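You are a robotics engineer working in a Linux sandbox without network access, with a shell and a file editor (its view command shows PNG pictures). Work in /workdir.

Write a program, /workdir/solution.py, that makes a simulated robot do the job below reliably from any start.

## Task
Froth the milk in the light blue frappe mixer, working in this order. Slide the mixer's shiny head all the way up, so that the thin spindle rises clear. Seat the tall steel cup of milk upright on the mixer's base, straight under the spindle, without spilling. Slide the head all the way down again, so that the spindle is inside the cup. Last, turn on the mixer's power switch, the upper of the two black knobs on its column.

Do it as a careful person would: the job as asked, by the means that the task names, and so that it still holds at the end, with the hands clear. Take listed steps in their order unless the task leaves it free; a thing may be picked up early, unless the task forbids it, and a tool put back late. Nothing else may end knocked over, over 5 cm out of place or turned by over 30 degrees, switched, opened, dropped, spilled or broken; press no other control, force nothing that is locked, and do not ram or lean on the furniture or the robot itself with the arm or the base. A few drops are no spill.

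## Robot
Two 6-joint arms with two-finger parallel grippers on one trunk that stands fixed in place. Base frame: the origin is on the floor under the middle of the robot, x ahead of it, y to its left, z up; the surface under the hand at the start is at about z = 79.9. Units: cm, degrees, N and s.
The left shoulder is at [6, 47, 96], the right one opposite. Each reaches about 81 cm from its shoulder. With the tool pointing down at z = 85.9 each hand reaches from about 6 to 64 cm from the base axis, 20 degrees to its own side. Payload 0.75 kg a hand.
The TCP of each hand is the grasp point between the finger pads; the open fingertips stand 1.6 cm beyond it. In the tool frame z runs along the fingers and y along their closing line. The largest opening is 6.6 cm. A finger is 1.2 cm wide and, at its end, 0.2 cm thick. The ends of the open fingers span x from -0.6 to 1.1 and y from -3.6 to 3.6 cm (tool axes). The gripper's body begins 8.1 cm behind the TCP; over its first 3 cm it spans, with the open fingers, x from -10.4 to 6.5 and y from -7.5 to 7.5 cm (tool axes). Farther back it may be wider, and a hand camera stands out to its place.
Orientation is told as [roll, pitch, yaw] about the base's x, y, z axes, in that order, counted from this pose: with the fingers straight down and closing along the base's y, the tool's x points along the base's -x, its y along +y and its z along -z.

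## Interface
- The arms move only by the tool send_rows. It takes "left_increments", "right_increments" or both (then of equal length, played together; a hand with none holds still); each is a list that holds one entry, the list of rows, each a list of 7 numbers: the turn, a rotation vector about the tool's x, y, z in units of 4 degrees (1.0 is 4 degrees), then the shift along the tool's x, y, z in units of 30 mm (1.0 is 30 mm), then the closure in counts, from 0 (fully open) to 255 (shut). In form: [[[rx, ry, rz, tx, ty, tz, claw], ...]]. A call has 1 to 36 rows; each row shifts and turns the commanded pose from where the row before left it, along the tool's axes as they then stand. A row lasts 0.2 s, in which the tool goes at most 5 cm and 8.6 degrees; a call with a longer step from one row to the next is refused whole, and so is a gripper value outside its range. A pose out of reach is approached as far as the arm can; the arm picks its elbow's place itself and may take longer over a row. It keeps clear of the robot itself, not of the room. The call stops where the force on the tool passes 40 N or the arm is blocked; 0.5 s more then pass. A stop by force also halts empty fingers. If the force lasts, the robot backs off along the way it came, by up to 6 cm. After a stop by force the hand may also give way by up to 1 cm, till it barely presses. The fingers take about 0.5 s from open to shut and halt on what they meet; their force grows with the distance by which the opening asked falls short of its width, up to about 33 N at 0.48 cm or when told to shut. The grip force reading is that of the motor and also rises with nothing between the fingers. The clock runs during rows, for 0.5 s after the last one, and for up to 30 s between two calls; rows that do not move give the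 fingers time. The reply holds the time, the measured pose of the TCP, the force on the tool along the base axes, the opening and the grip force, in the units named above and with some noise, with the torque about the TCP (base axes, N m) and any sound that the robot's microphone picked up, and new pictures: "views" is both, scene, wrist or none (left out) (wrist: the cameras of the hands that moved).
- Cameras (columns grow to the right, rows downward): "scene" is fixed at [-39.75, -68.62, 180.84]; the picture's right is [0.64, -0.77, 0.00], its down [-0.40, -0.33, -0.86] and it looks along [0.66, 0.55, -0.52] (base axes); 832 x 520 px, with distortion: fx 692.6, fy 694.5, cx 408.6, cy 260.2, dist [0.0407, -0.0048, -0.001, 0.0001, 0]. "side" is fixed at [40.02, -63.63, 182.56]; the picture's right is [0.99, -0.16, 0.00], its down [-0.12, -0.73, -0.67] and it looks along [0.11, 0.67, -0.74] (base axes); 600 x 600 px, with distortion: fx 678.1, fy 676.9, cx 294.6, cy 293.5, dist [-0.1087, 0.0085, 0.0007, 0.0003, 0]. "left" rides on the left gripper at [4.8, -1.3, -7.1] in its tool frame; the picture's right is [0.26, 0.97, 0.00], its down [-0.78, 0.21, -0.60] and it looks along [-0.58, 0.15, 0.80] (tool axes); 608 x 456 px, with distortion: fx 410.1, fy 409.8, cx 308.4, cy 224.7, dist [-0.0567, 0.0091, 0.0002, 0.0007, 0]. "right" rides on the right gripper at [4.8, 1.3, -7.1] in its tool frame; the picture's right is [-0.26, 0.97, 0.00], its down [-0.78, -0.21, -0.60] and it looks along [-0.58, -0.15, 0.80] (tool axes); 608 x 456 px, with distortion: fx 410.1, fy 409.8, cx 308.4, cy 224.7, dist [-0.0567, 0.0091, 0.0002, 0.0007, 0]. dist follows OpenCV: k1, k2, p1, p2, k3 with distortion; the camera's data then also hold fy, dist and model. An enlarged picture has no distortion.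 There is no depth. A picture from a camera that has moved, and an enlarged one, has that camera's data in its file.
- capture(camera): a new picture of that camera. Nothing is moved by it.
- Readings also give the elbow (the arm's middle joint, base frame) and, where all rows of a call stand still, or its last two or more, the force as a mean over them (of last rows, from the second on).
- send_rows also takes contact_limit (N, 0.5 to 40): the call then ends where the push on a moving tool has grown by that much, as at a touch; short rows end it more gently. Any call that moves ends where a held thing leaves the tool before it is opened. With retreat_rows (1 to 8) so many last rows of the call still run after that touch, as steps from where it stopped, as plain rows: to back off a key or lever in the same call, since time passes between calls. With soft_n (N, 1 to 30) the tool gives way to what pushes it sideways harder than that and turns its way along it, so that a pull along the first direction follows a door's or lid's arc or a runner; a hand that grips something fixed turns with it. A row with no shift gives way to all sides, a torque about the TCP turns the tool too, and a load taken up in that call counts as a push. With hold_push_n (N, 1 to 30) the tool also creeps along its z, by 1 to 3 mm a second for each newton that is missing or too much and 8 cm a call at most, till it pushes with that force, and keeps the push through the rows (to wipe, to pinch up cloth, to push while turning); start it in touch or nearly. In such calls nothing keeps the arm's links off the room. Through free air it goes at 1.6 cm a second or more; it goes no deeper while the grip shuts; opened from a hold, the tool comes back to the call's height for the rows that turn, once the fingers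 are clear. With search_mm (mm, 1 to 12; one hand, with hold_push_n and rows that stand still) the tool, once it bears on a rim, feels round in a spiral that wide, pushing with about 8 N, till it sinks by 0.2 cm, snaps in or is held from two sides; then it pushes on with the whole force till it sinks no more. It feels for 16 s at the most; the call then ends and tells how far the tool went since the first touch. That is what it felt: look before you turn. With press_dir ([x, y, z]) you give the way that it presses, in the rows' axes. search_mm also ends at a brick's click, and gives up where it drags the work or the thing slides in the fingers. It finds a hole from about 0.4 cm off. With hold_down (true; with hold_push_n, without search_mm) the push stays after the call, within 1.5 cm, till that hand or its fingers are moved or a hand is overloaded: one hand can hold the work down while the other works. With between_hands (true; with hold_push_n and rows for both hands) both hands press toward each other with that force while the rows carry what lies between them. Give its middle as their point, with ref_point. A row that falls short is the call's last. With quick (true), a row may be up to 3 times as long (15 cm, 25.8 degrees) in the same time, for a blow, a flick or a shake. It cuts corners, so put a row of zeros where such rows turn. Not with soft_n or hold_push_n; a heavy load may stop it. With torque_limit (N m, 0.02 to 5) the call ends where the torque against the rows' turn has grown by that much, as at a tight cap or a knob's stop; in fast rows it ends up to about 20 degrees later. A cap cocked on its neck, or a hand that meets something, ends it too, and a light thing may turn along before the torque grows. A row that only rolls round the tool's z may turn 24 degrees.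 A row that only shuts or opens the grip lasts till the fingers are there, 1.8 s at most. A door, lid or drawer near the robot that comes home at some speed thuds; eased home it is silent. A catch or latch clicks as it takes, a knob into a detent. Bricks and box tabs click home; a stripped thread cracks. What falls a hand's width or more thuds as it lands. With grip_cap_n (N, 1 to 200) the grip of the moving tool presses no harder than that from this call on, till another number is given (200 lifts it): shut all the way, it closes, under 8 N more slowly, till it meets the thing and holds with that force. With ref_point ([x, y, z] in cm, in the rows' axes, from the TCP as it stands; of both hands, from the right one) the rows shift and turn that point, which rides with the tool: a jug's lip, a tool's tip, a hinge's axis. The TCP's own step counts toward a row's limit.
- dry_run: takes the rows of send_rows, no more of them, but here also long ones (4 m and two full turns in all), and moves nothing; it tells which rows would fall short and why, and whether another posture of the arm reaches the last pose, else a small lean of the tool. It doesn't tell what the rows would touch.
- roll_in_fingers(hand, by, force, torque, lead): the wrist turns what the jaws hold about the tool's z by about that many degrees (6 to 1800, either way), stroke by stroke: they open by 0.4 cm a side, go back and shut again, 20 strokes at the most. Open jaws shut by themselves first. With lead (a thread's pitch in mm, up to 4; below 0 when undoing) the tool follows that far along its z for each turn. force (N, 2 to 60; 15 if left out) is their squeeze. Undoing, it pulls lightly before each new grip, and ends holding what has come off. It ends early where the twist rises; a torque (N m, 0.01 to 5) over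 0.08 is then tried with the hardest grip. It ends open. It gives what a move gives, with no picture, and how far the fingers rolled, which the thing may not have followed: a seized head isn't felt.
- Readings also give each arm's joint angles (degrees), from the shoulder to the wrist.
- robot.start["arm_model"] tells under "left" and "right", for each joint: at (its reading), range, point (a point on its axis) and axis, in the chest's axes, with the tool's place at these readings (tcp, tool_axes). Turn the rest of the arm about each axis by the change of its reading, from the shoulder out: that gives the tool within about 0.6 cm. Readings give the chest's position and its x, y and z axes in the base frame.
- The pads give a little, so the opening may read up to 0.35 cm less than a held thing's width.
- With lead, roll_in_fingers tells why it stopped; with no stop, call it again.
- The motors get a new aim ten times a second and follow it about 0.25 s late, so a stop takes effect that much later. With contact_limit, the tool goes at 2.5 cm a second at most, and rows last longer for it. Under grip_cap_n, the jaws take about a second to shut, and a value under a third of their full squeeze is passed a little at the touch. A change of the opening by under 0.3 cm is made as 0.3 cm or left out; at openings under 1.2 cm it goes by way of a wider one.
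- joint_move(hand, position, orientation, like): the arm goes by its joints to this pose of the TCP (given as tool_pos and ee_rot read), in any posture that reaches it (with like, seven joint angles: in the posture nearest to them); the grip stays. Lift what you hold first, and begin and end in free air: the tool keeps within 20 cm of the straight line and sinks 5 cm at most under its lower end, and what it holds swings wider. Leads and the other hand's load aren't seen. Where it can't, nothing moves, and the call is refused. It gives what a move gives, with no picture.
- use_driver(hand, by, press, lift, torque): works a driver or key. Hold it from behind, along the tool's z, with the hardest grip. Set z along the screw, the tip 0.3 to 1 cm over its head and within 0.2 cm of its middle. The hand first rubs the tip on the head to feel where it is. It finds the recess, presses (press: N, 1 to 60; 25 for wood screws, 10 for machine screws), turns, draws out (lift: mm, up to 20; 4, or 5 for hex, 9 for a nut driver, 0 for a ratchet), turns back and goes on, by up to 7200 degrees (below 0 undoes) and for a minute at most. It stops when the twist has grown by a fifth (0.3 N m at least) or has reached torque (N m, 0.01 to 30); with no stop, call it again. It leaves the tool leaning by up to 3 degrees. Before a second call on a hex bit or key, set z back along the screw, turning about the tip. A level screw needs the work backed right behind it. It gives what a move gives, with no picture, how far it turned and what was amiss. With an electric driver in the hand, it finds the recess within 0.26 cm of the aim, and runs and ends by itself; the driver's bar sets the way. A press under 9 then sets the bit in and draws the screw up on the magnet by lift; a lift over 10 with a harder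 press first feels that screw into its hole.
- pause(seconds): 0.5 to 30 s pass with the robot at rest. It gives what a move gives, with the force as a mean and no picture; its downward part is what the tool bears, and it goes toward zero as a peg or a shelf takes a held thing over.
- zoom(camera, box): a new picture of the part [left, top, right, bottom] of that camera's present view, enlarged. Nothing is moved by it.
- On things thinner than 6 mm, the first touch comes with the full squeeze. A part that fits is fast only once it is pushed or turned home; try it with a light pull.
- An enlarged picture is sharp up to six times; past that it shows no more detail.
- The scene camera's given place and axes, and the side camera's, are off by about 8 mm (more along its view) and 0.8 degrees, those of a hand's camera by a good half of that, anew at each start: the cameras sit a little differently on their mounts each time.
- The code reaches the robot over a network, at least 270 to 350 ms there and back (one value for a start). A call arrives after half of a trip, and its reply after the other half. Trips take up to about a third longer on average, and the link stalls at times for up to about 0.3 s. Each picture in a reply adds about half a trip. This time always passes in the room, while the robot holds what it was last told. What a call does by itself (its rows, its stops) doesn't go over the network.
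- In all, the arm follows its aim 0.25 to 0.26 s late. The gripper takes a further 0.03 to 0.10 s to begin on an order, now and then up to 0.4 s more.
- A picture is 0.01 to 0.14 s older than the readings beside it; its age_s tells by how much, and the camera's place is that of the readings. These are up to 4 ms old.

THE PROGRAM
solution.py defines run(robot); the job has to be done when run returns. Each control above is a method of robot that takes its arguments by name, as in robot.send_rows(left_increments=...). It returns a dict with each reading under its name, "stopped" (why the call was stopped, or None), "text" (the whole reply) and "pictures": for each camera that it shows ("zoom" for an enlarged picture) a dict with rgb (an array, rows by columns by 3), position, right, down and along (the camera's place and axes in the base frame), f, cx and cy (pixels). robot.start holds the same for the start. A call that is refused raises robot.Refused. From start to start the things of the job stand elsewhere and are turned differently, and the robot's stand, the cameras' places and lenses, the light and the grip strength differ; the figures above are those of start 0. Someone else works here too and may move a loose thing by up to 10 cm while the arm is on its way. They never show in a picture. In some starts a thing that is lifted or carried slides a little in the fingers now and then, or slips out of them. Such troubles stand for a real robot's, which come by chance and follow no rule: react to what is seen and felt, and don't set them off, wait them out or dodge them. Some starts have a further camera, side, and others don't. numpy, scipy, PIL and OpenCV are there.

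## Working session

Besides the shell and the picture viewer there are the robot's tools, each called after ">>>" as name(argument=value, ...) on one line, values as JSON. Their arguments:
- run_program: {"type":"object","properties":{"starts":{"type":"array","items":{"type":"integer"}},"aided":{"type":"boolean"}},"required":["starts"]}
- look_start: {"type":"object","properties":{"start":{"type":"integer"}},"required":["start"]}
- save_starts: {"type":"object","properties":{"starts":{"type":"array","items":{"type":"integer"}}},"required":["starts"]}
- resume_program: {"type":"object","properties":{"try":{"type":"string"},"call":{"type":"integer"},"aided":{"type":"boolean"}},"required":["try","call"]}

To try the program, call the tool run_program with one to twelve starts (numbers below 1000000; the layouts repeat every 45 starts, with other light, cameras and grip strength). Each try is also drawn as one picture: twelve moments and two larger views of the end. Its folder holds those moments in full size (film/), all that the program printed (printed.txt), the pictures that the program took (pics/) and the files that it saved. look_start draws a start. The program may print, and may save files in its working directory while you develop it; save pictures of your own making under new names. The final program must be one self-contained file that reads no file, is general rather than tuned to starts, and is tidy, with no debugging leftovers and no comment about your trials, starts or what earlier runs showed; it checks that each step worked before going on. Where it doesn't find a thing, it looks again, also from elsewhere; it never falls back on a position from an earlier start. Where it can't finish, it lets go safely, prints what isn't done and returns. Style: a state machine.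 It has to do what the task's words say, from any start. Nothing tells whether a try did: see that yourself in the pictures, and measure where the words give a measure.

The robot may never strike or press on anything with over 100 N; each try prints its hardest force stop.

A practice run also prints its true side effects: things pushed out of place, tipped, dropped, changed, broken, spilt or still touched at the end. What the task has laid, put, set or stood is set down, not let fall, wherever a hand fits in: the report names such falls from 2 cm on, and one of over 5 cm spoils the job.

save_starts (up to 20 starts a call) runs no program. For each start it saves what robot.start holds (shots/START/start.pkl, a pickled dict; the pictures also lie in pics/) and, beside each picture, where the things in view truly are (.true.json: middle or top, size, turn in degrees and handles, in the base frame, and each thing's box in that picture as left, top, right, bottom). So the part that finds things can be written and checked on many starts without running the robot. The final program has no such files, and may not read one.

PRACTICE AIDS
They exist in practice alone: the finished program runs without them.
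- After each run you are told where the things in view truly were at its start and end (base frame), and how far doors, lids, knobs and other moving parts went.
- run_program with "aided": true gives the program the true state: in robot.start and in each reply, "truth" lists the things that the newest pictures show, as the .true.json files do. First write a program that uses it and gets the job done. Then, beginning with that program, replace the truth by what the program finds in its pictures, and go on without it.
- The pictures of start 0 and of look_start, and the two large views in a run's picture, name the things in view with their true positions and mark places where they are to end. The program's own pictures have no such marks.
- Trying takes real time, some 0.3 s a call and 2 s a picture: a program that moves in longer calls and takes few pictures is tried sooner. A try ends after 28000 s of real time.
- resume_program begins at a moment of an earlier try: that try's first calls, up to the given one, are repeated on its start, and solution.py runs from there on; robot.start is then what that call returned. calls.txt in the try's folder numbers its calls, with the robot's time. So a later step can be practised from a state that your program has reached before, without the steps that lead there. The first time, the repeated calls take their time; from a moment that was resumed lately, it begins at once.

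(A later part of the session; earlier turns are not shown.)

```bash
cd /workdir && cat src/d_arm.py src/e_plans.py
```

```text
# ---------------------------------------------------------------------------- the arm

SHOULDERS = {"left": np.array([6.0, 47.0, 96.0]), "right": np.array([6.0, -47.0, 96.0])}
UPPER_ARM, FOREARM, HAND, ELBOW_BEND = 30.59, 30.0, 20.0, 11.25
JOINT_LOW = np.array([-110, -90, 26, -168, 10, -168])
JOINT_HIGH = np.array([110, 69, 160, 168, 122, 168])
STRETCHED_ELBOW = 70
JOINT_ERRORS = np.array([1.0, 0.3, 0.4, 2.6, 1.8, 2.8])
JOINT_STIFFNESS = np.array([3.8, 4.0, 14.0, 1.0, 2.0, 0.3])
MIXER_ERRORS = np.array([3.0, 3.0, 2.0, 0.35, 0.3, 1.5])
MOUNT_ERRORS = np.array([0.06, 0.06, 0.12, 0.25, 0.25, 0.25])
FINGER_BALLS = np.array([[0.4, 0.1, 1.1, 0.5], [0.3, 0.6, -0.8, 1.1], [0, 1.5, -3.5, 2.0], [0, 2.0, -6.5, 2.4]])
BODY_BALLS = np.array([[0, -5.2, -9.8, 2.4], [0, 5.2, -9.8, 2.4], [0, 0, -12, 4], [0, 0, -16, 4],
                       [4.6, 0, -8, 2.3], [-7.4, 0, -10.5, 3.3], [-4.5, 0, -13, 3]])


class GiveUp(Exception):
    """The job cannot go on."""


class Stopped(Exception):
    """A move has ended against something."""


def links(shoulder, q):
    """The elbow, the wrist and the tool's pose in the base frame."""
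    outward = heading(q[0])
    upper, fore = math.radians(q[1] + ELBOW_BEND), math.radians(q[1] + q[2])
    elbow = shoulder + UPPER_ARM * (math.sin(upper) * outward + math.cos(upper) * EZ)
    wrist = elbow + FOREARM * (math.sin(fore) * outward + math.cos(fore) * EZ)
    arm, hand = Rotation.from_euler("ZYZ", [[q[0], q[1] + q[2], 0], q[3:]], degrees=True).as_matrix()
    return elbow, wrist, frame(arm @ hand, wrist + HAND * arm @ hand[:, 2])


def solve_joints(shoulder, pose):
    """The joints for a tool pose in the base frame; the elbow is straight if it is out of reach."""
    reach = pose[:3, 3] - HAND * pose[:3, 2] - shoulder
    length = norm(reach)
    slope = math.degrees(math.acos(reach[2] / length))
    upper, fore = (math.degrees(math.acos(min(1, (a * a + length * length - b * b) / (2 * a * length))))
                   for a, b in ((UPPER_ARM, FOREARM), (FOREARM, UPPER_ARM)))
    hand = Rotation.from_euler("ZY", [bearing(reach), slope + fore], degrees=True).as_matrix().T @ pose[:3, :3]
    return np.array([bearing(reach), slope - upper - ELBOW_BEND, upper + fore + ELBOW_BEND, bearing(hand[:, 2]),
                     bearing([hand[2, 2], norm(hand[:2, 2])]), bearing([-hand[2, 0], hand[2, 1]])])


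def straight(*poses):
    """Closely spaced poses along straight lines through the given ones."""
    path = [poses[0]]
    for a, b in zip(poses, poses[1:]):
        step = untwist(inv(a) @ b)
        count = math.ceil(max(norm(step[:3]) / 1.5, norm(step[3:]) / 5, 1))
        path += [a @ twist(step * k / count) for k in range(1, count + 1)]
    return path


def detours(start, goal):
    """Paths between two postures: the direct one, then ever wider ones with the arm drawn in."""
    dice, ends = np.random.default_rng(0), np.array([start, goal])
    folding = ([0, -35, 110, 0, 0, 0] - ends) * [0, 1, 1, 0, 0, 0]
    for width in np.minimum(np.arange(150) / 15, 1):
        vias = ends + width * (dice.random((2, 1)) * folding + dice.normal(size=(2, 6)) * [6, 6, 6, 4, 8, 8])
        corners = [start, *np.clip(vias, JOINT_LOW, JOINT_HIGH), goal]
        yield np.vstack([np.linspace(a, b, 2 + int(abs((b - a) / [2, 2, 3, 6, 6, 8]).max()))[1:]
                         for a, b in zip(corners, corners[1:])])


def spread_about(point, shift, swing):
    """Twists for errors of a pose: shifts, and turns about a point."""
    spread = np.diag([shift] * 3 + [swing] * 3)
    spread[:3, 3:] = np.cross(point, np.eye(3)).T * math.radians(swing)
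    return spread


def solid(low, high, radius=0.0):
    """An obstacle: a box, widened sideways by a radius."""
    return np.r_[low, high, radius]


class Arm:
    """One arm, which learns from its camera where it truly is against the mixer."""

    def __init__(self, robot, side):
        self.robot, self.side, self.shoulder = robot, side, SHOULDERS[side]
        self.reply = robot.start
        self.home = self.goal = self.measured
        self.claw = 0
        self.sense = np.zeros(6)
        self.learnt_leads = np.zeros((2, 6))
        self.trim, self.push = np.zeros(6), np.zeros(3)
        self.command = links(self.shoulder, self.home + self.leads(self.home)[1] * [0, 1, 1, 0, 0, 0])[2]
        self.mount = self.finger_mount = self.mixer = self.first_mixer = None
        self.errors = np.zeros(18)
        self.sightings = []

    # What the arm knows

    def read(self, name):
        return np.array(self.reply[f"{self.side}_{name}"], float)

    def read_pose(self):
        axes = Rotation.from_euler("xyz", self.read("ee_rot"), degrees=True).as_matrix() @ TOOL_DOWN
        return frame(axes, self.read("tool_pos"))

    @property
    def measured(self):
        return solve_joints(self.shoulder, self.read_pose())

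    @property
    def pose(self):
        return self.pose_at(self.measured)

    @property
    def opening(self):
        return float(self.read("grip_width"))

    @property
    def root(self):
        return at(inv(self.mixer), self.shoulder)

    def pose_at(self, q):
        return inv(self.mixer) @ links(self.shoulder, q + self.errors[:6])[2]

    def joints_for(self, pose):
        return solve_joints(self.shoulder, self.mixer @ pose) - self.errors[:6]

    def facing(self, point):
        return bearing(point - self.root)

    def distance(self, point):
        return norm((point - self.root)[:2])

    def expect_mixer(self, mixer):
        self.first_mixer, self.sightings = mixer, []
        self.set_errors(np.zeros(18))

    def set_errors(self, errors):
        self.errors = errors
        self.mixer = self.first_mixer @ twist(errors[6:12])
        self.mount = twist(errors[12:]) @ self.finger_mount

    def picture(self):
        self.reply = {**self.reply, **self.robot.capture(camera=self.side)}
        return self.reply["pictures"][self.side]

    def find_mount(self):
        """Learn how the camera sits, turning the hand for another background if need be."""
        for roll in (0, 40, -40):
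            if roll:
                self.follow([self.home + [0, 0, 0, 0, 0, roll]], 3)
            self.finger_mount, share = fit_mount(self.picture(), self.side)
            if share > 0.7:
                return
        raise GiveUp(f"the {self.side} camera does not show its fingers")

    def look(self, screens):
        """A view placed in the mixer's frame. What it shows of the mixer refines the arm's errors."""
        view = View(self.picture())
        view.mask_fingers(self.finger_mount, self.opening)
        view.pose = self.pose @ self.mount
        shift, swing, reach = ((3.0, 4.0, 100), (1.0, 2.0, 40), (0.6, 1.0, 20), (0.3, 0.6, 0))[
            min(len(self.sightings), 3)]
        count, share, weights = fit_outline(view, view.paint(), lambda eye: mixer_outline(eye, screens),
                                            spread_about(view.eye, shift, swing), reach)
        if count >= (50 if reach else 20) and share > 0.55:
            play = spread_about(view.eye, 0.06, 0.18)
            values, axes = np.linalg.eigh(weights @ inv(np.eye(6) + play @ play.T @ weights))
            self.sightings.append((self.measured, inv(view.pose), (axes * np.sqrt(abs(values))).T))
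            self.calibrate()
        else:
            view.pose = self.pose @ self.mount
        return view

    def calibrate(self):
        likely = np.r_[JOINT_ERRORS, MIXER_ERRORS, MOUNT_ERRORS]

        def misfit(errors):
            self.set_errors(errors)
            return np.concatenate([errors / likely] + [
                softened(weight @ untwist(self.pose_at(q) @ self.mount @ seen), 2.5)
                for q, seen, weight in self.sightings])

        self.set_errors(least_squares(misfit, self.errors).x)

    # Planning

    def clearance(self, q, obstacles, opening, fingertips=True):
        elbow, wrist, pose = links(self.shoulder, q + self.errors[:6])
        finger = FINGER_BALLS[0 if fingertips else 2:]
        hand = np.vstack([*both_fingers(finger[:, :3], opening), BODY_BALLS[:, :3]])
        centres = at(inv(self.mixer), np.vstack([at(pose, hand), np.linspace(wrist, elbow, 7)]))[:, None]
        radii = np.r_[finger[:, 3], finger[:, 3], BODY_BALLS[:, 3], [4.2] * 7]
        gaps = np.maximum(np.maximum(obstacles[:, :3] - centres, centres - obstacles[:, 3:6]), 0)
        sideways = np.maximum(norm(gaps[..., :2], axis=-1) - obstacles[:, 6], 0)
        return (np.hypot(sideways, gaps[..., 2]).min(1) - radii).min()

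    def strain(self, path, obstacles, opening, room, fingertips=True):
        """A cost for joint values that come near their limits or within room of an obstacle."""
        path = np.array(path)
        spare = np.minimum(path - JOINT_LOW, JOINT_HIGH - path).min(0)
        if spare.min() < 0 or abs(np.diff(path, axis=0)).max(initial=0) > 100:
            return np.inf
        gap = min(self.clearance(q, obstacles, opening, fingertips) for q in path)
        if gap < 0:
            return np.inf
        cramp = np.maximum(1 - spare / [16, 16, 36, 16, 16, 16], 0) ** 2 @ [3, 3, 10, 3, 3, 3]
        return cramp + max(1 - gap / room, 0) ** 2 * 8

    def choose(self, options, obstacles, opening, room, fingertips=True):
        """Of (cost, poses) options, the poses that cost least with their strain, or None."""
        best, least = None, np.inf
        for cost, poses in sorted(options, key=lambda option: option[0]):
            if cost >= least:
                break
            cost += self.strain([self.joints_for(pose) for pose in poses], obstacles, opening, room, fingertips)
            if cost < least:
                best, least = poses, cost
        return best

    # Moving

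    def leads(self, q):
        """How far each joint's command must run ahead of it, against friction, in either sense."""
        lean = math.sin(math.radians(q[1] + ELBOW_BEND))
        return self.learnt_leads + [[-0.2, -1.75 - 1.35 * lean, -1.0, -0.2, -0.3, -0.2],
                                    [0.2, 0.05 - 0.55 * lean, -0.2, 0.2, 0.1, 0.2]]

    def levers(self, q):
        """For each joint, the tool's shift and turn (in its own axes) for one degree."""
        return np.array([untwist(inv(self.pose_at(q)) @ self.pose_at(q + step)) for step in np.eye(6) / 10]) * 10

    def bend(self, q, push):
        """How far the soft joints give way when the tool pushes with this force."""
        return np.degrees(self.levers(q)[:, :3] @ (push @ self.pose_at(q)[:3, :3]) / 100) / JOINT_STIFFNESS

    def send(self, commands):
        """Play the commanded poses, one row each."""
        rows = []
        for command in commands:
            step = untwist(inv(self.command) @ command)
            count = math.ceil(max(norm(step[:3]) / 4.7, norm(step[3:]) / 8.2, 1))
            for k in range(count):
                row = untwist(inv(twist(step * k / count)) @ twist(step * (k + 1) / count))
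                rows.append([*(row[3:] / 4).tolist(), *(row[:3] / 3).tolist(), self.claw])
            self.command = command
        for k in range(0, len(rows), 36):
            self.reply = self.robot.send_rows(**{f"{self.side}_increments": [rows[k:k + 36]]})
            if self.reply["stopped"]:
                self.command = self.read_pose()
                self.rest()
                raise Stopped(self.reply["stopped"])

    def milestones(self, path):
        """How far it is from the present goal to each of these joint values, turns counted in."""
        path = np.array([self.goal, *path])
        poses = [links(self.shoulder, q)[2] for q in path]
        steps = np.array([untwist(inv(a) @ b) for a, b in zip(poses, poses[1:])])
        return np.cumsum(1e-6 + np.max([norm(steps[:, :3], axis=1), norm(steps[:, 3:], axis=1) / 2,
                                        abs(np.diff(path, axis=0)).max(1) / 3], axis=0))

    def glide(self, path, speed, push=None):
        """Ease through joint values at about this speed (cm a row), ending with this push on the work."""
        marks, path = np.r_[0, self.milestones(path)], np.array([self.goal, *path])
        count = math.ceil(marks[-1] / speed) + 3
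        pace = np.minimum(np.minimum(np.arange(count), np.arange(count)[::-1]) + 0.5, 3)
        commands = []
        old_push, self.push = self.push, self.push if push is None else np.array(push, float)
        for share in np.cumsum(pace) / pace.sum():
            q = np.array([np.interp(share * marks[-1], marks, joint) for joint in path.T])
            self.sense = np.clip(self.sense + (q - self.goal) / 0.08, -1, 1)
            self.goal = q
            back, forth = self.leads(q)
            lead = self.trim + back + (forth - back) * (1 + self.sense) / 2
            if old_push.any() or self.push.any():
                lead += self.bend(q, old_push + share * (self.push - old_push))
            commands.append(links(self.shoulder, q + lead)[2])
        self.send(commands)

    def follow(self, path, speed, push=None):
        """Glide along the path. A stretched arm's own friction may stop it: go on while that gains ground."""
        while True:
            to_go, opening = self.milestones(path)[-1], self.opening
            try:
                return self.glide(path, speed, push)
            except Stopped:
                passed = norm(np.array(path) - self.goal, axis=1).argmin()
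                path = path[min(passed + 1, len(path) - 1):]
                gained = to_go - self.milestones(path)[-1]
                if self.goal[2] > STRETCHED_ELBOW or gained < 0.1 or self.opening < opening / 2:
                    raise

    def line(self, *poses, speed=1.5, push=None):
        path = straight(self.pose_at(self.goal), *poses)[1:]
        self.follow([self.joints_for(pose) for pose in path], speed, push)

    def settle(self, tolerance=0.2):
        """Work off what friction has left between the tool and its goal, sparing the sticky shoulder."""
        weights, reluctance = np.repeat([1, 0.1], 3), np.diag([0.1, 20, 0.1, 0.05, 0.05, 0.05])
        goal = self.goal
        for _ in range(5):
            miss = untwist(inv(self.pose) @ self.pose_at(goal))
            if not tolerance < norm(miss[:3]) < 2.5:
                break
            step = np.linalg.lstsq(np.vstack([(self.levers(goal) * weights).T, reluctance]),
                                   np.r_[miss * weights, np.zeros(6)], rcond=None)[0]
            self.trim += step
            self.sense = np.clip(self.sense + step / 0.25, -1, 1)
            with contextlib.suppress(Stopped):
                self.glide([goal], 1)

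    def travel(self, goal, obstacles):
        """Go to joint values through free air."""
        start = self.goal
        ends = [self.clearance(q, obstacles, self.opening) for q in (start, goal)]
        best, most = None, -np.inf
        for path in detours(start, goal):
            growth = 0.25 * np.arange(-1, len(path) - 1)
            wanted = np.minimum(np.minimum(ends[0] + growth, ends[1] + growth[::-1]), 4)
            spare = min(self.clearance(q, obstacles, self.opening) - gap for q, gap in zip(path, wanted))
            if spare > most + 0.2:
                best, most = path, spare
            if most > -0.3:
                break
        if most < -2.5:
            raise GiveUp(f"the {self.side} arm has no free way")
        self.trim = np.zeros(6)
        self.follow(best, 3.5)
        moved = self.sense * (abs(goal - start) > 3)
        self.learnt_leads += 0.4 * np.clip(self.goal - self.measured, -1, 1) * [moved < -0.9, moved > 0.9]

    def grip(self, opening):
        """Set the fingers' opening; gives the opening that they reach."""
        self.claw = round(255 * (1 - opening / FULL_OPENING))
        self.send([self.command] * 3)
        return self.opening

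    def rest(self):
        """Take the place where the tool is for its goal."""
        self.goal, self.sense, self.trim = self.measured, np.zeros(6), np.zeros(6)

    def relax(self):
        """Stop pressing on whatever the tool touches."""
        self.rest()
        with contextlib.suppress(Stopped):
            self.glide([self.goal], 1, push=np.zeros(3))


# ---------------------------------------------------------------------------- plans

SEAT = np.zeros(3)
GATE = np.array([-14.5, 0.0, COUNTER])
PORCHES = np.array([[-4.4, 4.6, 0.0], [-4.4, -4.6, 0.0]])
WORKTOP = np.array([[-40.0, -30.0], [22.0, 56.0]])
BAR_OPENING, RIM_OPENING, FIN_OPENING = 4.4, 2.8, 2.6
PUSH_HEIGHT = 4.0


def fixed_obstacles():
    """The counter, the wall, the rows of machines to either side and the mixer's body."""
    return [solid([-38, -300, -80], [30, 300, COUNTER]), solid([24, -300, -80], [99, 300, 99]),
            solid([-14.5, 38, -80], [99, 300, 65]), solid([-13, -300, -80], [99, -26.5, 42]),
            solid(*BASE), solid(*COLUMN), solid(*PANEL),
            solid(*(FIN + SPEED_KNOB)), solid(*(FIN + POWER_KNOB))]


def head_obstacles(lift):
    def round_part(low, high, radius):
        return solid(EZ * (low + lift), EZ * (high + lift), radius)

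    return [round_part(19, 27, 5), round_part(27, 30, 4), round_part(1, 19, 0.3),
            solid(*(CARRIAGE + EZ * lift)), solid(*(HANDLE + EZ * lift))]


def cup_obstacle(foot, handle):
    reach = CUP_RADIUS if handle is not None else 7.2
    parts = [solid(foot, foot + EZ * CUP_HEIGHT, reach)]
    if handle is not None:
        grip = foot + 6 * heading(handle)
        parts.append(solid(grip, grip + EZ * 10.6, 1.2))
    return parts


def viewpoints(arm, target, distance, pitch, swing, rolls):
    """Options for the hand's pose that put the target in the middle of its camera's picture."""
    for nearer, steeper, aside, roll in itertools.product(
            (0, -0.15, 0.15, 0.3, -0.4, -0.8), (0, -10, 10, 20, -20), (0, -12, 12, -25, 25), rolls):
        axes = aim(arm.facing(target) + swing + aside, pitch + steeper, roll) @ turn(EY, 36)
        pose = frame(axes, target - axes @ at(arm.mount, EZ * distance * (1 - nearer)))
        yield 4 * abs(nearer) + abs(steeper) / 12 + abs(aside) / 20 + abs(roll) / 200, [pose]


def bar_grasp(yaw, pitch, roll, lift):
    axes = turn(EY, pitch) @ aim(yaw, 0, roll)
    return frame(axes, BAR + EZ * lift - axes @ [0.4, 0, 0.2])


def levered(arm, q, place):
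    """Joints that bring the held bar to a place by tipping the hand.

    The shoulder stays and the elbow gives way to the load, so that their friction helps to bear it.
    """
    pose = arm.pose_at(q)
    wanted = q[1:3] + [0, 0.12 * (place - pose[:3, 3])[2]]

    def joints(angles):
        return arm.joints_for(frame(turn(EY, angles[0]) @ pose[:3, :3] @ turn(EY, angles[1]), place))

    return joints(least_squares(lambda angles: np.r_[joints(angles)[1:3] - wanted, angles / 200], [0, 0]).x)


def bar_options(arm, lift, end):
    """Options for the hand's poses: before the bar, on it, at the end of its way and drawn back."""
    def pitch(height):
        return 29 - 3.7 * height

    for aside, roll in itertools.product((-34, -27, -20, -14, 14, 20, 27, 34), (-90, 90)):
        yaws = [arm.facing(BAR) + aside + np.sign(aside) * 0.6 * height for height in (lift, end)]
        first, last = (bar_grasp(yaw, pitch(height), roll, height) for yaw, height in zip(yaws, (lift, end)))
        yield (np.mean(yaws) / 30) ** 2 + 4 / abs(aside), [backed(first, 7), first, last, backed(last, 7)]


def rim_grasp(foot, yaw, pitch, side):
    """The pinch on the cup's rim, on its left (side 1) or right (side -1) as the hand sees it.

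    A flatter hand dips in less far, or its inner finger would wedge against the rim and tilt the cup.
    """
    depth = min(2.2 * math.tan(math.radians(pitch - 10)), 2.1)
    corner = foot + 0.6 * heading(yaw) + side * 3.35 * heading(yaw + 90) + EZ * (CUP_HEIGHT - depth)
    return frame(aim(yaw, pitch), corner - aim(yaw, pitch) @ FINGER_CORNERS[2])


def off_the_rim(pose):
    """The way of the opened hand out of the cup."""
    back = -heading(bearing(pose[:, 2]))
    return [shifted(pose, 0.8 * back + 3 * EZ), shifted(pose, 8 * back + 4.5 * EZ)]


def overhangs(foot):
    """Whether a cup set down here would topple over the base's edge."""
    return -2.5 < np.maximum(BASE[0] - foot, foot - BASE[1])[:2].max() < CUP_RADIUS + 0.7


def carry_route(start, end):
    """Places for the cup's foot: low over the counter, round the base, and onto it from the front."""
    low = EZ * 1.4
    route = [start, start + low]
    climbs = end[2] > start[2]
    last = GATE + EY * np.clip(start[1], end[1] - 3, end[1] + 3) if climbs else end
    if ray_entry(start, last[None], grown(BASE, CUP_RADIUS + 2))[0] < 1 and abs(start[1]) > BASE[1, 1]:
        route.append(GATE + low + EY * np.sign(start[1]) * 15)
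    if climbs:
        route += [last + low, last * [1, 1, 0] + low]
    return route + [end + low, end]


def carry_options(arm, start, end, handle):
    """Options for the hand's poses: two above the cup, those that hold it, and two that leave it."""
    route = carry_route(start, end)
    to_go = np.array([norm((foot - end)[:2]) for foot in route])
    for pitch, side, first, last in itertools.product(
            (58, 54, 50, 46, 42, 37, 66), (-1, 1), (0, -15, 15, -28, 28, -42, 42), (0, -12, 12, -24, 24)):
        if first * last < 0:
            continue
        pinched = arm.facing(start) + first + 90 * side
        crowding = max(0, 1 - abs(wrap(handle - pinched - 10 * side)) / 75)
        asides = last + (first - last) * np.minimum(to_go / np.clip(to_go[0], 0.01, 14), 1)
        poses = [rim_grasp(foot, arm.facing(foot) + aside, pitch, side) for foot, aside in zip(route, asides)]
        cost = ((pitch - 58) / 9) ** 2 + (abs(first) + abs(last) + abs(first - last)) / 80 + 20 * crowding
        yield cost, [*off_the_rim(poses[0])[::-1], *poses, *off_the_rim(poses[-1])]


def push_options(start, handle, opening):
    """Options for the poses in which the spread fingertips come to the cup and slide it to the seat."""
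    for aside, pitch in itertools.product((0, -10, 10, -20, 20), (32, 24, 40)):
        yaw = bearing(SEAT - start) + aside
        handle_span = abs(math.sin(math.radians(handle - yaw))) * np.array([CUP_RADIUS, 7.2]) + [-0.9, 0.9]
        crowded = abs(wrap(handle - yaw)) > 90 and handle_span[0] < opening / 2 < handle_span[1]
        tips = EZ * PUSH_HEIGHT - math.sqrt(CUP_RADIUS ** 2 - opening ** 2 / 4) * heading(yaw)
        last = frame(aim(yaw, pitch), tips - aim(yaw, pitch) @ FINGER_CORNERS[1])
        yield (abs(aside) / 15 + abs(pitch - 32) / 15 + (np.inf if crowded else 0),
               [backed(shifted(last, start), 7), shifted(last, start - 1.2 * heading(yaw)),
                shifted(last, 0.7 * unit(start)), last])


def knob_options(angle):
    """Options for the hand's poses: before the power knob, rolling its fin to the stop, and drawn back."""
    tips = np.vstack(both_fingers(FINGER_CORNERS[1:3], 1.8))
    for yaw, pitch, flip in itertools.product(range(8, 45, 4), range(-10, 41, 5), (1, -1)):
        along, rolls = aim(yaw, pitch)[:, 2], []
        for turned in np.linspace(angle, KNOB_TRAVEL + 15, 5):
            closing = flip * unit(np.cross(turn(EX, turned) @ EZ, along))
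            rolls.append(np.c_[np.cross(closing, along), closing, along])
        lead = max((tips @ axes[0]).max() for axes in rolls)
        poses = [frame(axes, np.r_[KNOB_DISC - lead, (POWER_KNOB - 1.1 * along)[1:]]) for axes in rolls]
        yield (yaw ** 2 + 0.6 * pitch ** 2) / 400, [backed(poses[0], 8), *poses, backed(poses[-1], 8)]
```

```bash
cd /workdir && cat src/f_job.py; cat build.sh; cat dev/wrap.py; cat sm.py
```

```text
# ---------------------------------------------------------------------------- the job

class State(enum.Enum):
    FIND_MIXER = "find the mixer"
    RAISE_HEAD = "raise the head"
    FIND_CUP = "find the cup"
    CARRY_CUP = "put the cup on the base"
    SEAT_CUP = "seat the cup under the spindle"
    LOWER_HEAD = "lower the head"
    SWITCH_ON = "turn on the power"
    FROTH = "let the milk froth"
    DONE = "done"


ATTEMPTS = {State.FIND_MIXER: 2, State.RAISE_HEAD: 5, State.FIND_CUP: 12, State.CARRY_CUP: 12,
            State.SEAT_CUP: 9, State.LOWER_HEAD: 4, State.SWITCH_ON: 7, State.FROTH: 3}
SEAT_TOLERANCE, HEAD_TOLERANCE, KNOB_TOLERANCE = 0.6, 0.4, 5
FROTH_TIME = 15
EASY_REACH = 68
EMPTY = 0.1
ANY_ROLL = (0, -70, 70, -110, 110, -150, 150)


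class Job:
    """The state machine. Each state's method does its step, checks it and names the next state."""

    def __init__(self, robot):
        self.robot = robot
        self.arms = [Arm(robot, side) for side in SHOULDERS]
        self.cameras = [name for name in ("scene", "side") if name in robot.start["pictures"]]
        self.mixer_in = {}
        self.lift = 0.0
        self.cup = None
        self.votes = np.zeros(len(HANDLE_ANGLES))
        self.visits = dict.fromkeys(State, 0)

    def run(self):
        state = State.FIND_MIXER
        try:
            while state is not State.DONE:
                self.visits[state] += 1
                if self.visits[state] > ATTEMPTS[state]:
                    raise GiveUp("it kept failing")
                try:
                    state = getattr(self, state.name.lower())()
                except Stopped:
                    self.back_off()
            print("Done: the cup is seated, the head is down and the power is on.")
        except (GiveUp, self.robot.Refused) as trouble:
            left = list(State)[list(State).index(state):-1]
            print(f"Could not {state.value}: {trouble}. Not done: {', '.join(s.value for s in left)}.")
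        for arm in self.arms:
            with contextlib.suppress(GiveUp, Stopped, self.robot.Refused):
                self.withdraw(arm)

    # What is where

    @property
    def handle(self):
        return HANDLE_ANGLES[self.votes.argmax()]

    @property
    def cup_on_base(self):
        return self.cup[2] > COUNTER

    def obstacles(self, cup=True, head=True):
        parts = fixed_obstacles() + (head_obstacles(self.lift) if head else [])
        if cup and self.cup is not None:
            parts += cup_obstacle(self.cup, self.handle if self.votes.max() > 4 else None)
        elif cup:
            parts.append(solid([*WORKTOP[0], COUNTER], [*WORKTOP[1], COUNTER + CUP_HEIGHT]))
        return np.array(parts)

    def screens(self):
        return head_boxes(self.lift) + ([] if self.cup is None else [cup_box(self.cup)])

    def look_at(self, arm, target, distance, pitch, swing=0, rolls=(0,)):
        room = 5 if arm.sightings else 10
        poses = arm.choose(viewpoints(arm, np.array(target), distance, pitch, swing, rolls),
                           self.obstacles(), FULL_OPENING, room)
        if poses:
            arm.travel(arm.joints_for(poses[0]), self.obstacles())
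        if arm.claw:
            arm.grip(FULL_OPENING)
        return arm.look(self.screens())

    def zoom(self, camera, centre, radius):
        """An enlarged view from a fixed camera, placed in the mixer's frame; None if out of sight."""
        whole = View(self.robot.start["pictures"][camera])
        whole.pose = inv(self.mixer_in[camera]) @ whole.pose
        half = radius * whole.pixels_per_cm(centre)
        box = np.clip(whole.project(centre) + [[-half], [half]], 0, whole.size).astype(int)
        if (box[1] - box[0]).min() < half:
            return None
        view = View(self.robot.zoom(camera=camera, box=box.ravel().tolist())["pictures"]["zoom"])
        view.pose = inv(self.mixer_in[camera]) @ view.pose
        return view

    def use(self, arm):
        """Hand the work to this arm: the other one makes room, and this one gets its bearings."""
        if arm is not self.arm:
            self.withdraw(self.arm)
        self.arm = arm
        outward = 1 if arm.side == "left" else -1
        for distance, pitch, swing, roll in ((50, 19, 0, 0), (42, 14, 25, -30), (42, 19, -20, 30),
                                             (34, 9, 0, 0), (56, 26, 0, 0)):
            if len(arm.sightings) < 4:
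                self.look_at(arm, (4, -2, 16), distance, pitch, swing * outward, [roll * outward])
        return len(arm.sightings) >= 3

    def back_off(self):
        """Come clear of whatever has stopped the hand."""
        with contextlib.suppress(Stopped):
            self.arm.grip(max(self.arm.opening, RIM_OPENING))
            self.arm.line(backed(self.arm.pose, 6))

    def withdraw(self, arm):
        if arm.mixer is not None and abs(arm.goal - arm.home).max() > 3:
            arm.travel(arm.home, self.obstacles())

    def nearest_arm(self, point):
        return min(self.arms, key=lambda arm: arm.distance(point))

    # Finding the mixer

    def find_mixer(self):
        for arm in self.arms:
            arm.find_mount()
        for camera in self.cameras:
            mixer = locate_mixer(View(self.robot.capture(camera=camera)["pictures"][camera]))
            if mixer is not None:
                self.mixer_in[camera] = mixer
        mixer = next(iter(self.mixer_in.values())) if self.mixer_in else self.sweep_for_mixer()
        if mixer is None:
            return State.FIND_MIXER
        for arm in self.arms:
            arm.expect_mixer(upright(mixer, mixer[2, 3]))
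        if not self.use(self.nearest_arm(POWER_KNOB)):
            self.withdraw(self.arm)
            return State.FIND_MIXER
        for arm in self.arms:
            if arm is not self.arm:
                arm.expect_mixer(upright(self.arm.mixer, self.arm.mixer[2, 3]))
        return State.RAISE_HEAD

    def sweep_for_mixer(self):
        """Look round with the hands' cameras, close to the robot."""
        for arm in self.arms:
            mixer = None
            for swing in (35, 10, 60):
                inward = -np.sign(arm.shoulder[1]) * swing
                arm.follow([np.array([inward, -35, 110, 0, 70, 0])], 3)
                view = View(arm.picture())
                view.mask_fingers(arm.finger_mount, arm.opening)
                mixer = locate_mixer(view, tilt=3)
                if mixer is not None:
                    break
            arm.follow([arm.home], 3)
            if mixer is not None:
                return mixer
        return None

    # The head

    def raise_head(self):
        return State.FIND_CUP if self.slide_head(HEAD_TRAVEL) else State.RAISE_HEAD

    def lower_head(self):
        return State.SWITCH_ON if self.slide_head(0.0) else State.LOWER_HEAD

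    def measure_lift(self):
        for distance, swing in ((36, 0), (30, 15), (42, -15)):
            view = self.look_at(self.arm, (0, -2, 20 + self.lift / 2), distance, 10, swing)
            score, lift = head_lift(view)
            if score > 0.3:
                self.lift = float(np.clip(lift, 0, HEAD_TRAVEL))
                return
        raise GiveUp("the head is not to be seen")

    def slide_head(self, end):
        """Take the head by its bar and slide it against its stop; True if it is then seen there."""
        self.use(self.nearest_arm(POWER_KNOB))
        arm = self.arm
        poses = arm.choose(bar_options(arm, self.lift, end), self.obstacles(head=False), BAR_OPENING, 4)
        if not poses:
            raise GiveUp("the head's bar is out of reach")
        arm.travel(arm.joints_for(poses[0]), self.obstacles())
        arm.grip(BAR_OPENING)
        arm.line(backed(poses[1], 3))
        arm.settle(0.4)
        arm.line(poses[1], speed=1)
        if 0.6 < arm.grip(0) < 2.6:
            self.pull_bar(end)
            arm.relax()
        arm.grip(BAR_OPENING)
        arm.line(backed(arm.pose, 7))
        self.measure_lift()
        return abs(self.lift - end) < HEAD_TOLERANCE

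    def pull_bar(self, end):
        """Lead the held bar on in short steps till it no longer follows, easing off sideways strain."""
        arm, sense = self.arm, 1 if end > HEAD_TRAVEL / 2 else -1
        lowest = arm.pose[:3, 3] - EZ * self.lift
        push, stalls = 14.0 * sense, 0
        for _ in range(24):
            q, before = arm.measured, self.lift
            step = np.clip(sense * (end - self.lift) + 1.2, 1.2, 2.4) * sense
            arm.rest()
            with contextlib.suppress(Stopped):
                arm.glide([levered(arm, q, lowest + EZ * (self.lift + step))], 1, push=EZ * push)
            self.lift = arm.pose[2, 3] - lowest[2]
            stalls = stalls + 1 if sense * (self.lift - before) < 0.3 else 0
            if stalls >= (1 if sense * (end - self.lift) < 0.7 else 5):
                break
            push = np.clip(push + 6 * (arm.measured - q)[1], -24, 24)
            sideways = arm.read("contact_force") @ arm.mixer[:3, :3] * [1, 1, 0]
            lowest += 0.008 * sideways

    # The cup

    def find_cup(self):
        """Get a first idea of the cup's place, from the fixed cameras or else from the hands'."""
        last, self.cup = self.cup, None
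        for view, area in self.cup_searches(last):
            score, foot = find_cups(view, area)[0]
            if score > 0.58:
                self.cup, self.votes = foot, handle_votes(view, foot)
                return State.SEAT_CUP if self.cup_on_base else State.CARRY_CUP
        raise GiveUp("the cup is not to be seen")

    def cup_searches(self, last):
        for camera in self.mixer_in:
            view = self.zoom(camera, np.r_[WORKTOP.mean(0), 0], 48)
            for _, foot in find_cups(view, WORKTOP, 3) if view else ():
                close = self.zoom(camera, foot + EZ * 6, 12)
                if close:
                    yield close, grown([foot[:2]] * 2, 3)
        spots = [(-18, 14, 4), (-4, 24, 4), (-24, 36, 4), (-28, 0, 4), (-6, -12, 4)]
        for spot in spots if last is None else [last + EZ * 7, *spots]:
            if self.use(self.nearest_arm(spot)):
                yield self.look_at(self.arm, spot, 42, 50, 0, ANY_ROLL), np.clip(grown([np.array(spot[:2])] * 2, 28), *WORKTOP)

    def inspect_cup(self):
        """Measure the cup's place from close by; False if it is not there."""
        for distance, pitch, swing in ((26, 50, 0), (34, 50, 15), (26, 40, -15), (26, 50, 0)):
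            view = self.look_at(self.arm, self.cup + EZ * 9, distance, pitch, swing, ANY_ROLL)
            score, foot = find_cups(view, grown([self.cup[:2]] * 2, 13))[0]
            if score < 0.6:
                continue
            moved = norm((foot - self.cup)[:2])
            self.votes = self.votes * (0.7 if moved < 2 else 0) + handle_votes(view, foot)
            self.cup = np.r_[foot[:2], support(foot)]
            if moved < 4:
                return True
        return False

    def plan_carry(self):
        """The arm that carries the cup next and its poses: onto the base, or else within reach."""
        carrier, seater = self.nearest_arm(self.cup), self.nearest_arm(SEAT)
        porches = [(arm, min(PORCHES, key=arm.distance)) for arm in (seater, carrier)]
        moves = [(arm, porch) for arm, porch in porches if all(
            arm.distance(place) < EASY_REACH or arm is best for place, best in ((self.cup, carrier), (porch, seater)))]
        spots = sorted((np.array([x, y, COUNTER]) for x in (-16, -19, -22, -25) for y in range(-10, 18, 3)),
                       key=lambda spot: max(seater.distance(spot), carrier.distance(spot), 60) + norm(spot) / 9)
        for arm, end in moves + [(carrier, spot) for spot in spots[:6] if not self.cup_on_base]:
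            poses = arm.choose(carry_options(arm, self.cup, end, self.handle), self.obstacles(cup=False), RIM_OPENING, 2)
            if poses:
                return arm, poses
        raise GiveUp("the cup is out of reach")

    def carry_cup(self):
        if not self.use(self.plan_carry()[0]) or not self.inspect_cup():
            return State.FIND_CUP
        arm, poses = self.plan_carry()
        if arm is not self.arm:
            return State.CARRY_CUP
        arm.travel(arm.joints_for(poses[0]), self.obstacles())
        self.cup_has_stayed()
        arm.grip(RIM_OPENING)
        arm.line(poses[1])
        arm.settle()
        self.cup_has_stayed()
        arm.line(poses[2], speed=0.7)
        if arm.pose[2, 3] < poses[2][2, 3] + 0.6 and EMPTY < arm.grip(0) < 1.3:
            self.bring_cup(poses[3:-3])
        arm.grip(RIM_OPENING)
        arm.line(*off_the_rim(arm.pose), speed=1)
        return State.SEAT_CUP if self.cup_on_base else State.CARRY_CUP

    def cup_has_stayed(self):
        score, foot = find_cups(self.arm.look(self.screens()), grown([self.cup[:2]] * 2, 4))[0]
        return score > 0.5 and norm(foot - self.cup) < 0.8

    def bring_cup(self, poses):
        """Carry the pinched cup through the poses for as long as it does not slide; set it down."""
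        arm, first = self.arm, self.arm.pose
        held, reached, firm = at(inv(first), self.cup), None, None
        for pose in poses:
            try:
                arm.line(pose, speed=1.3, push=EZ * CUP_WEIGHT)
            except Stopped:
                if arm.opening > EMPTY and reached is not None and overhangs(at(arm.pose, held)):
                    with contextlib.suppress(Stopped):
                        arm.line(reached)
                break
            reached, firm = pose, firm or max(0.75 * arm.opening, EMPTY)
            if arm.opening > firm:
                arm.settle(0.4)
            if arm.opening <= firm:
                break
        foot = self.set_down(held)
        turned = wrap(bearing(arm.pose[:, 1]) - bearing(first[:, 1]))
        self.cup, self.votes = np.r_[foot[:2], support(foot)], np.roll(self.votes, round(turned / 3))

    def set_down(self, held):
        """Lower the cup, its foot at this place in the hand, till it stands; gives the foot's place."""
        arm, before = self.arm, np.inf
        foot = at(arm.pose, held)
        with contextlib.suppress(Stopped):
            while arm.opening > EMPTY and support(foot) + 0.15 < foot[2] < before - 0.12:
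                arm.line(shifted(arm.pose_at(arm.goal), EZ * (support(foot) - foot[2] - 0.1)), speed=0.5)
                foot, before = at(arm.pose, held), foot[2]
        arm.relax()
        return foot

    def seat_cup(self):
        """Slide the cup over the base till it is seen under the spindle."""
        if not self.inspect_cup():
            return State.FIND_CUP
        if not self.cup_on_base:
            return State.CARRY_CUP
        if norm(self.cup - SEAT) < SEAT_TOLERANCE:
            return State.LOWER_HEAD
        for arm, opening in itertools.product(sorted(self.arms, key=lambda arm: arm is not self.arm), (4.8, 3.2, 6.2)):
            poses = arm.choose(push_options(self.cup, self.handle, opening), self.obstacles(cup=False), opening, 1.5)
            if poses and self.use(arm):
                arm.travel(arm.joints_for(poses[0]), self.obstacles())
                arm.grip(opening)
                for pose, speed in zip(poses[1:], (1.5, 0.5, 0.5)):
                    arm.line(pose, speed=speed)
                    arm.settle()
                arm.line(backed(poses[-1], 8))
                self.cup = SEAT
                return State.SEAT_CUP
        return State.LOWER_HEAD if norm(self.cup - SEAT) < 1.6 * SEAT_TOLERANCE else State.CARRY_CUP

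    # The power switch

    def measure_knob(self):
        for distance, pitch, swing in ((26, 14, 0), (22, 19, 15), (30, 24, 25)):
            aside = max(18 - self.arm.facing(POWER_KNOB), 0)
            contrast, angle = knob_angle(self.look_at(self.arm, POWER_KNOB - 3 * EZ, distance, pitch, swing + aside))
            if contrast > 60:
                return angle
        raise GiveUp("the power knob is not to be seen")

    def switch_on(self):
        """Roll the power knob's fin clockwise till it is seen at its stop."""
        self.use(self.nearest_arm(POWER_KNOB))
        arm, angle = self.arm, self.measure_knob()
        if angle > KNOB_TRAVEL - KNOB_TOLERANCE:
            return State.FROTH
        poses = arm.choose(knob_options(angle), self.obstacles(), FIN_OPENING, 1.5, fingertips=False)
        if not poses:
            raise GiveUp("the power knob is out of reach")
        arm.grip(FIN_OPENING)
        arm.travel(arm.joints_for(poses[0]), self.obstacles())
        arm.line(backed(poses[1], 2.5))
        arm.settle()
        with contextlib.suppress(Stopped):
            arm.line(poses[1], speed=0.5)
        arm.relax()
        if 0.4 < arm.grip(0) < 2.2:
            with contextlib.suppress(Stopped):
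                arm.glide([arm.goal + arm.joints_for(poses[-2]) - arm.joints_for(poses[1])], 2.5)
            arm.relax()
        arm.grip(FIN_OPENING)
        arm.line(backed(arm.pose, 9))
        return State.SWITCH_ON

    def froth(self):
        """Take the hand away and give the mixer its time."""
        self.withdraw(self.arm)
        self.robot.pause(seconds=FROTH_TIME)
        return State.DONE


def run(robot):
    Job(robot).run()
#!/bin/sh
cd /workdir; cat src/[a-y]_*.py > dev/main.py
if [ "$1" = final ]; then cp dev/main.py solution.py; else cat dev/main.py dev/wrap.py $1 > solution.py; fi

# ---- development wrapper
import pickle, sys, traceback
np.set_printoptions(suppress=True, linewidth=250, precision=2)
_OUT, _LOG, _S = [], [], {}
def note(*a): _OUT.append(' '.join(str(x) for x in a))
def _chain():
    f, out = sys._getframe(2), []
    while f:
        if f.f_code.co_name not in ('run', 'inner', 'send', 'follow', 'glide', '<module>') and isinstance(f.f_locals.get('self'), (Job, Arm)): out.append(f.f_code.co_name)
        f = f.f_back
    return '<'.join(out[:2])
def _truth(r):
    T = {t['name']: t for t in r.get('truth') or []}; out = ''
    if 'M' not in _S and 'mixer cup stand' in T:
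        d = np.array(T['power switch of the frappe mixer']['pivot']) - T['mixer head']['handles'][0]
        _S['M'] = frame(turn(EZ, bearing(d) - bearing([18.7, -9.5])), T['mixer cup stand']['top'])
    if 'tall mixer cup' in T:
        c = T['tall mixer cup']; out += ' C%s t%s h%d' % (at(inv(_S['M']), np.array(c['centre']) + 1.65 * heading(c.get('yaw', 0)) - 5.75 * EZ).round(1), c.get('tilt'), wrap(c.get('yaw', 0) + 180 - bearing(_S['M'][:, 0])))
    if 'mixer head' in T: out += ' H%.1f' % (12 - T['mixer head']['now'])
    if 'power switch of the frappe mixer' in T: out += ' K%s' % T['power switch of the frappe mixer']['now']
    return out
def _wrap(owner, name, after):
    old = getattr(owner, name) if owner else globals()[name]
    def inner(*a, **k):
        r = old(*a, **k); after(r, *a); return r
    setattr(owner, name, inner) if owner else globals().__setitem__(name, inner)
def _sent(a):
    r = a.reply; tag = _chain()
    _LOG.append(dict(tag=tag, side=a.side, q=a.measured, goal=a.goal, cmd=solve_joints(a.shoulder, a.command), sense=a.sense, r={k: v for k, v in r.items() if k != 'pictures'}))
    if a.mixer is None: return
    note('%5.1f' % r['t'], a.side[0], tag, a.pose[:3, 3].round(1), 'e', (a.pose - a.pose_at(a.goal))[:3, 3].round(1), 'F', a.read('contact_force').round().astype(int), 'w', a.opening, 'q', a.measured.round().astype(int), _truth(r), (r['stopped'] or '')[:150])
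_send = Arm.send
def inner(self, *a, **k):
    try: _send(self, *a, **k)
    finally: _sent(self)
Arm.send = inner
def _looked(v, a, s):
    _S['n'] = _S.get('n', 0) + 1
    note('  look', _S['n'], a.side[0], len(a.sightings), 'dq', a.errors[:6].round(1), 'off', (v.pose @ inv(a.mount) - a.pose)[:3, 3].round(2))
    _LOG.append(dict(tag='view', n=_S['n'], side=a.side, pose=v.pose, pic=a.reply['pictures'][a.side], mount=a.finger_mount, w=a.opening, q=a.measured, screens=s))
_wrap(Arm, 'look', _looked)
_wrap(None, 'find_cups', lambda r, *a: note('  cups', *['%.2f %s' % x for x in r]))
_wrap(None, 'handle_votes', lambda r, *a: note('  handle', HANDLE_ANGLES[r.argmax()], '%.1f' % r.max()))
_wrap(None, 'head_lift', lambda r, *a: note('  lift %.2f %.2f' % r))
_wrap(None, 'knob_angle', lambda r, *a: note('  knob %d %d' % r))
for _s in list(State)[:-1]: _wrap(Job, _s.name.lower(), lambda r, j, _s=_s: note('==', _s.name, '->', r.name))
def body(job): job.run()
def run(robot):
    note(_truth(robot.start)); job = Job(robot)
    try: body(job)
    except Exception: print(traceback.format_exc()[-700:])
    finally:
        print([v for v in job.visits.values()], 'stops', sum(1 for e in _LOG if e.get('r', {}).get('stopped')))
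        open('out.txt', 'w').write('\n'.join(' '.join(l.split()).replace('[ ', '[') for l in _OUT) + '\n'); pickle.dump(_LOG, open('log.pkl', 'wb'))
import sys,re,glob
for d in sorted(glob.glob(f'runs/{sys.argv[1]}*')):
    L=open(d+'/out.txt').read().split('\n')
    C=[m for l in L for m in re.findall(r'C\[([^\]]*)\] t(\d+)',l)]
    H=[float(m) for l in L for m in re.findall(r' H(-?[\d.]+)',l)]
    K=[float(m) for l in L for m in re.findall(r' K(-?[\d.]+)',l)]
    st=[l.split()[2] for l in L if 'stopped' in l or 'blocked' in l]
    W=[re.search(r' w ([\d.]+)',l).group(1) for l in L if 'grip<carry' in l and float(re.search(r' w ([\d.]+)',l).group(1))<2]
    sc=[float(l.split()[1]) for l in L if l.startswith('cups')]
    lf=[' '.join(l.split()[1:]) for l in L if l.startswith('lift')]
    kn=[' '.join(l.split()[1:]) for l in L if l.startswith('knob')]
    last=[l for l in L if l.startswith('cups')]
    print(d[9:],'cup',C[-1][0] if C else '','seen',last[-1][10:] if last else '','tilt',max([int(c[1]) for c in C] or [0]),'H',max(H or [0]),'K',K[-1:] ,'w',W,'minsc',min(sc or [0]),lf,kn,st)
```

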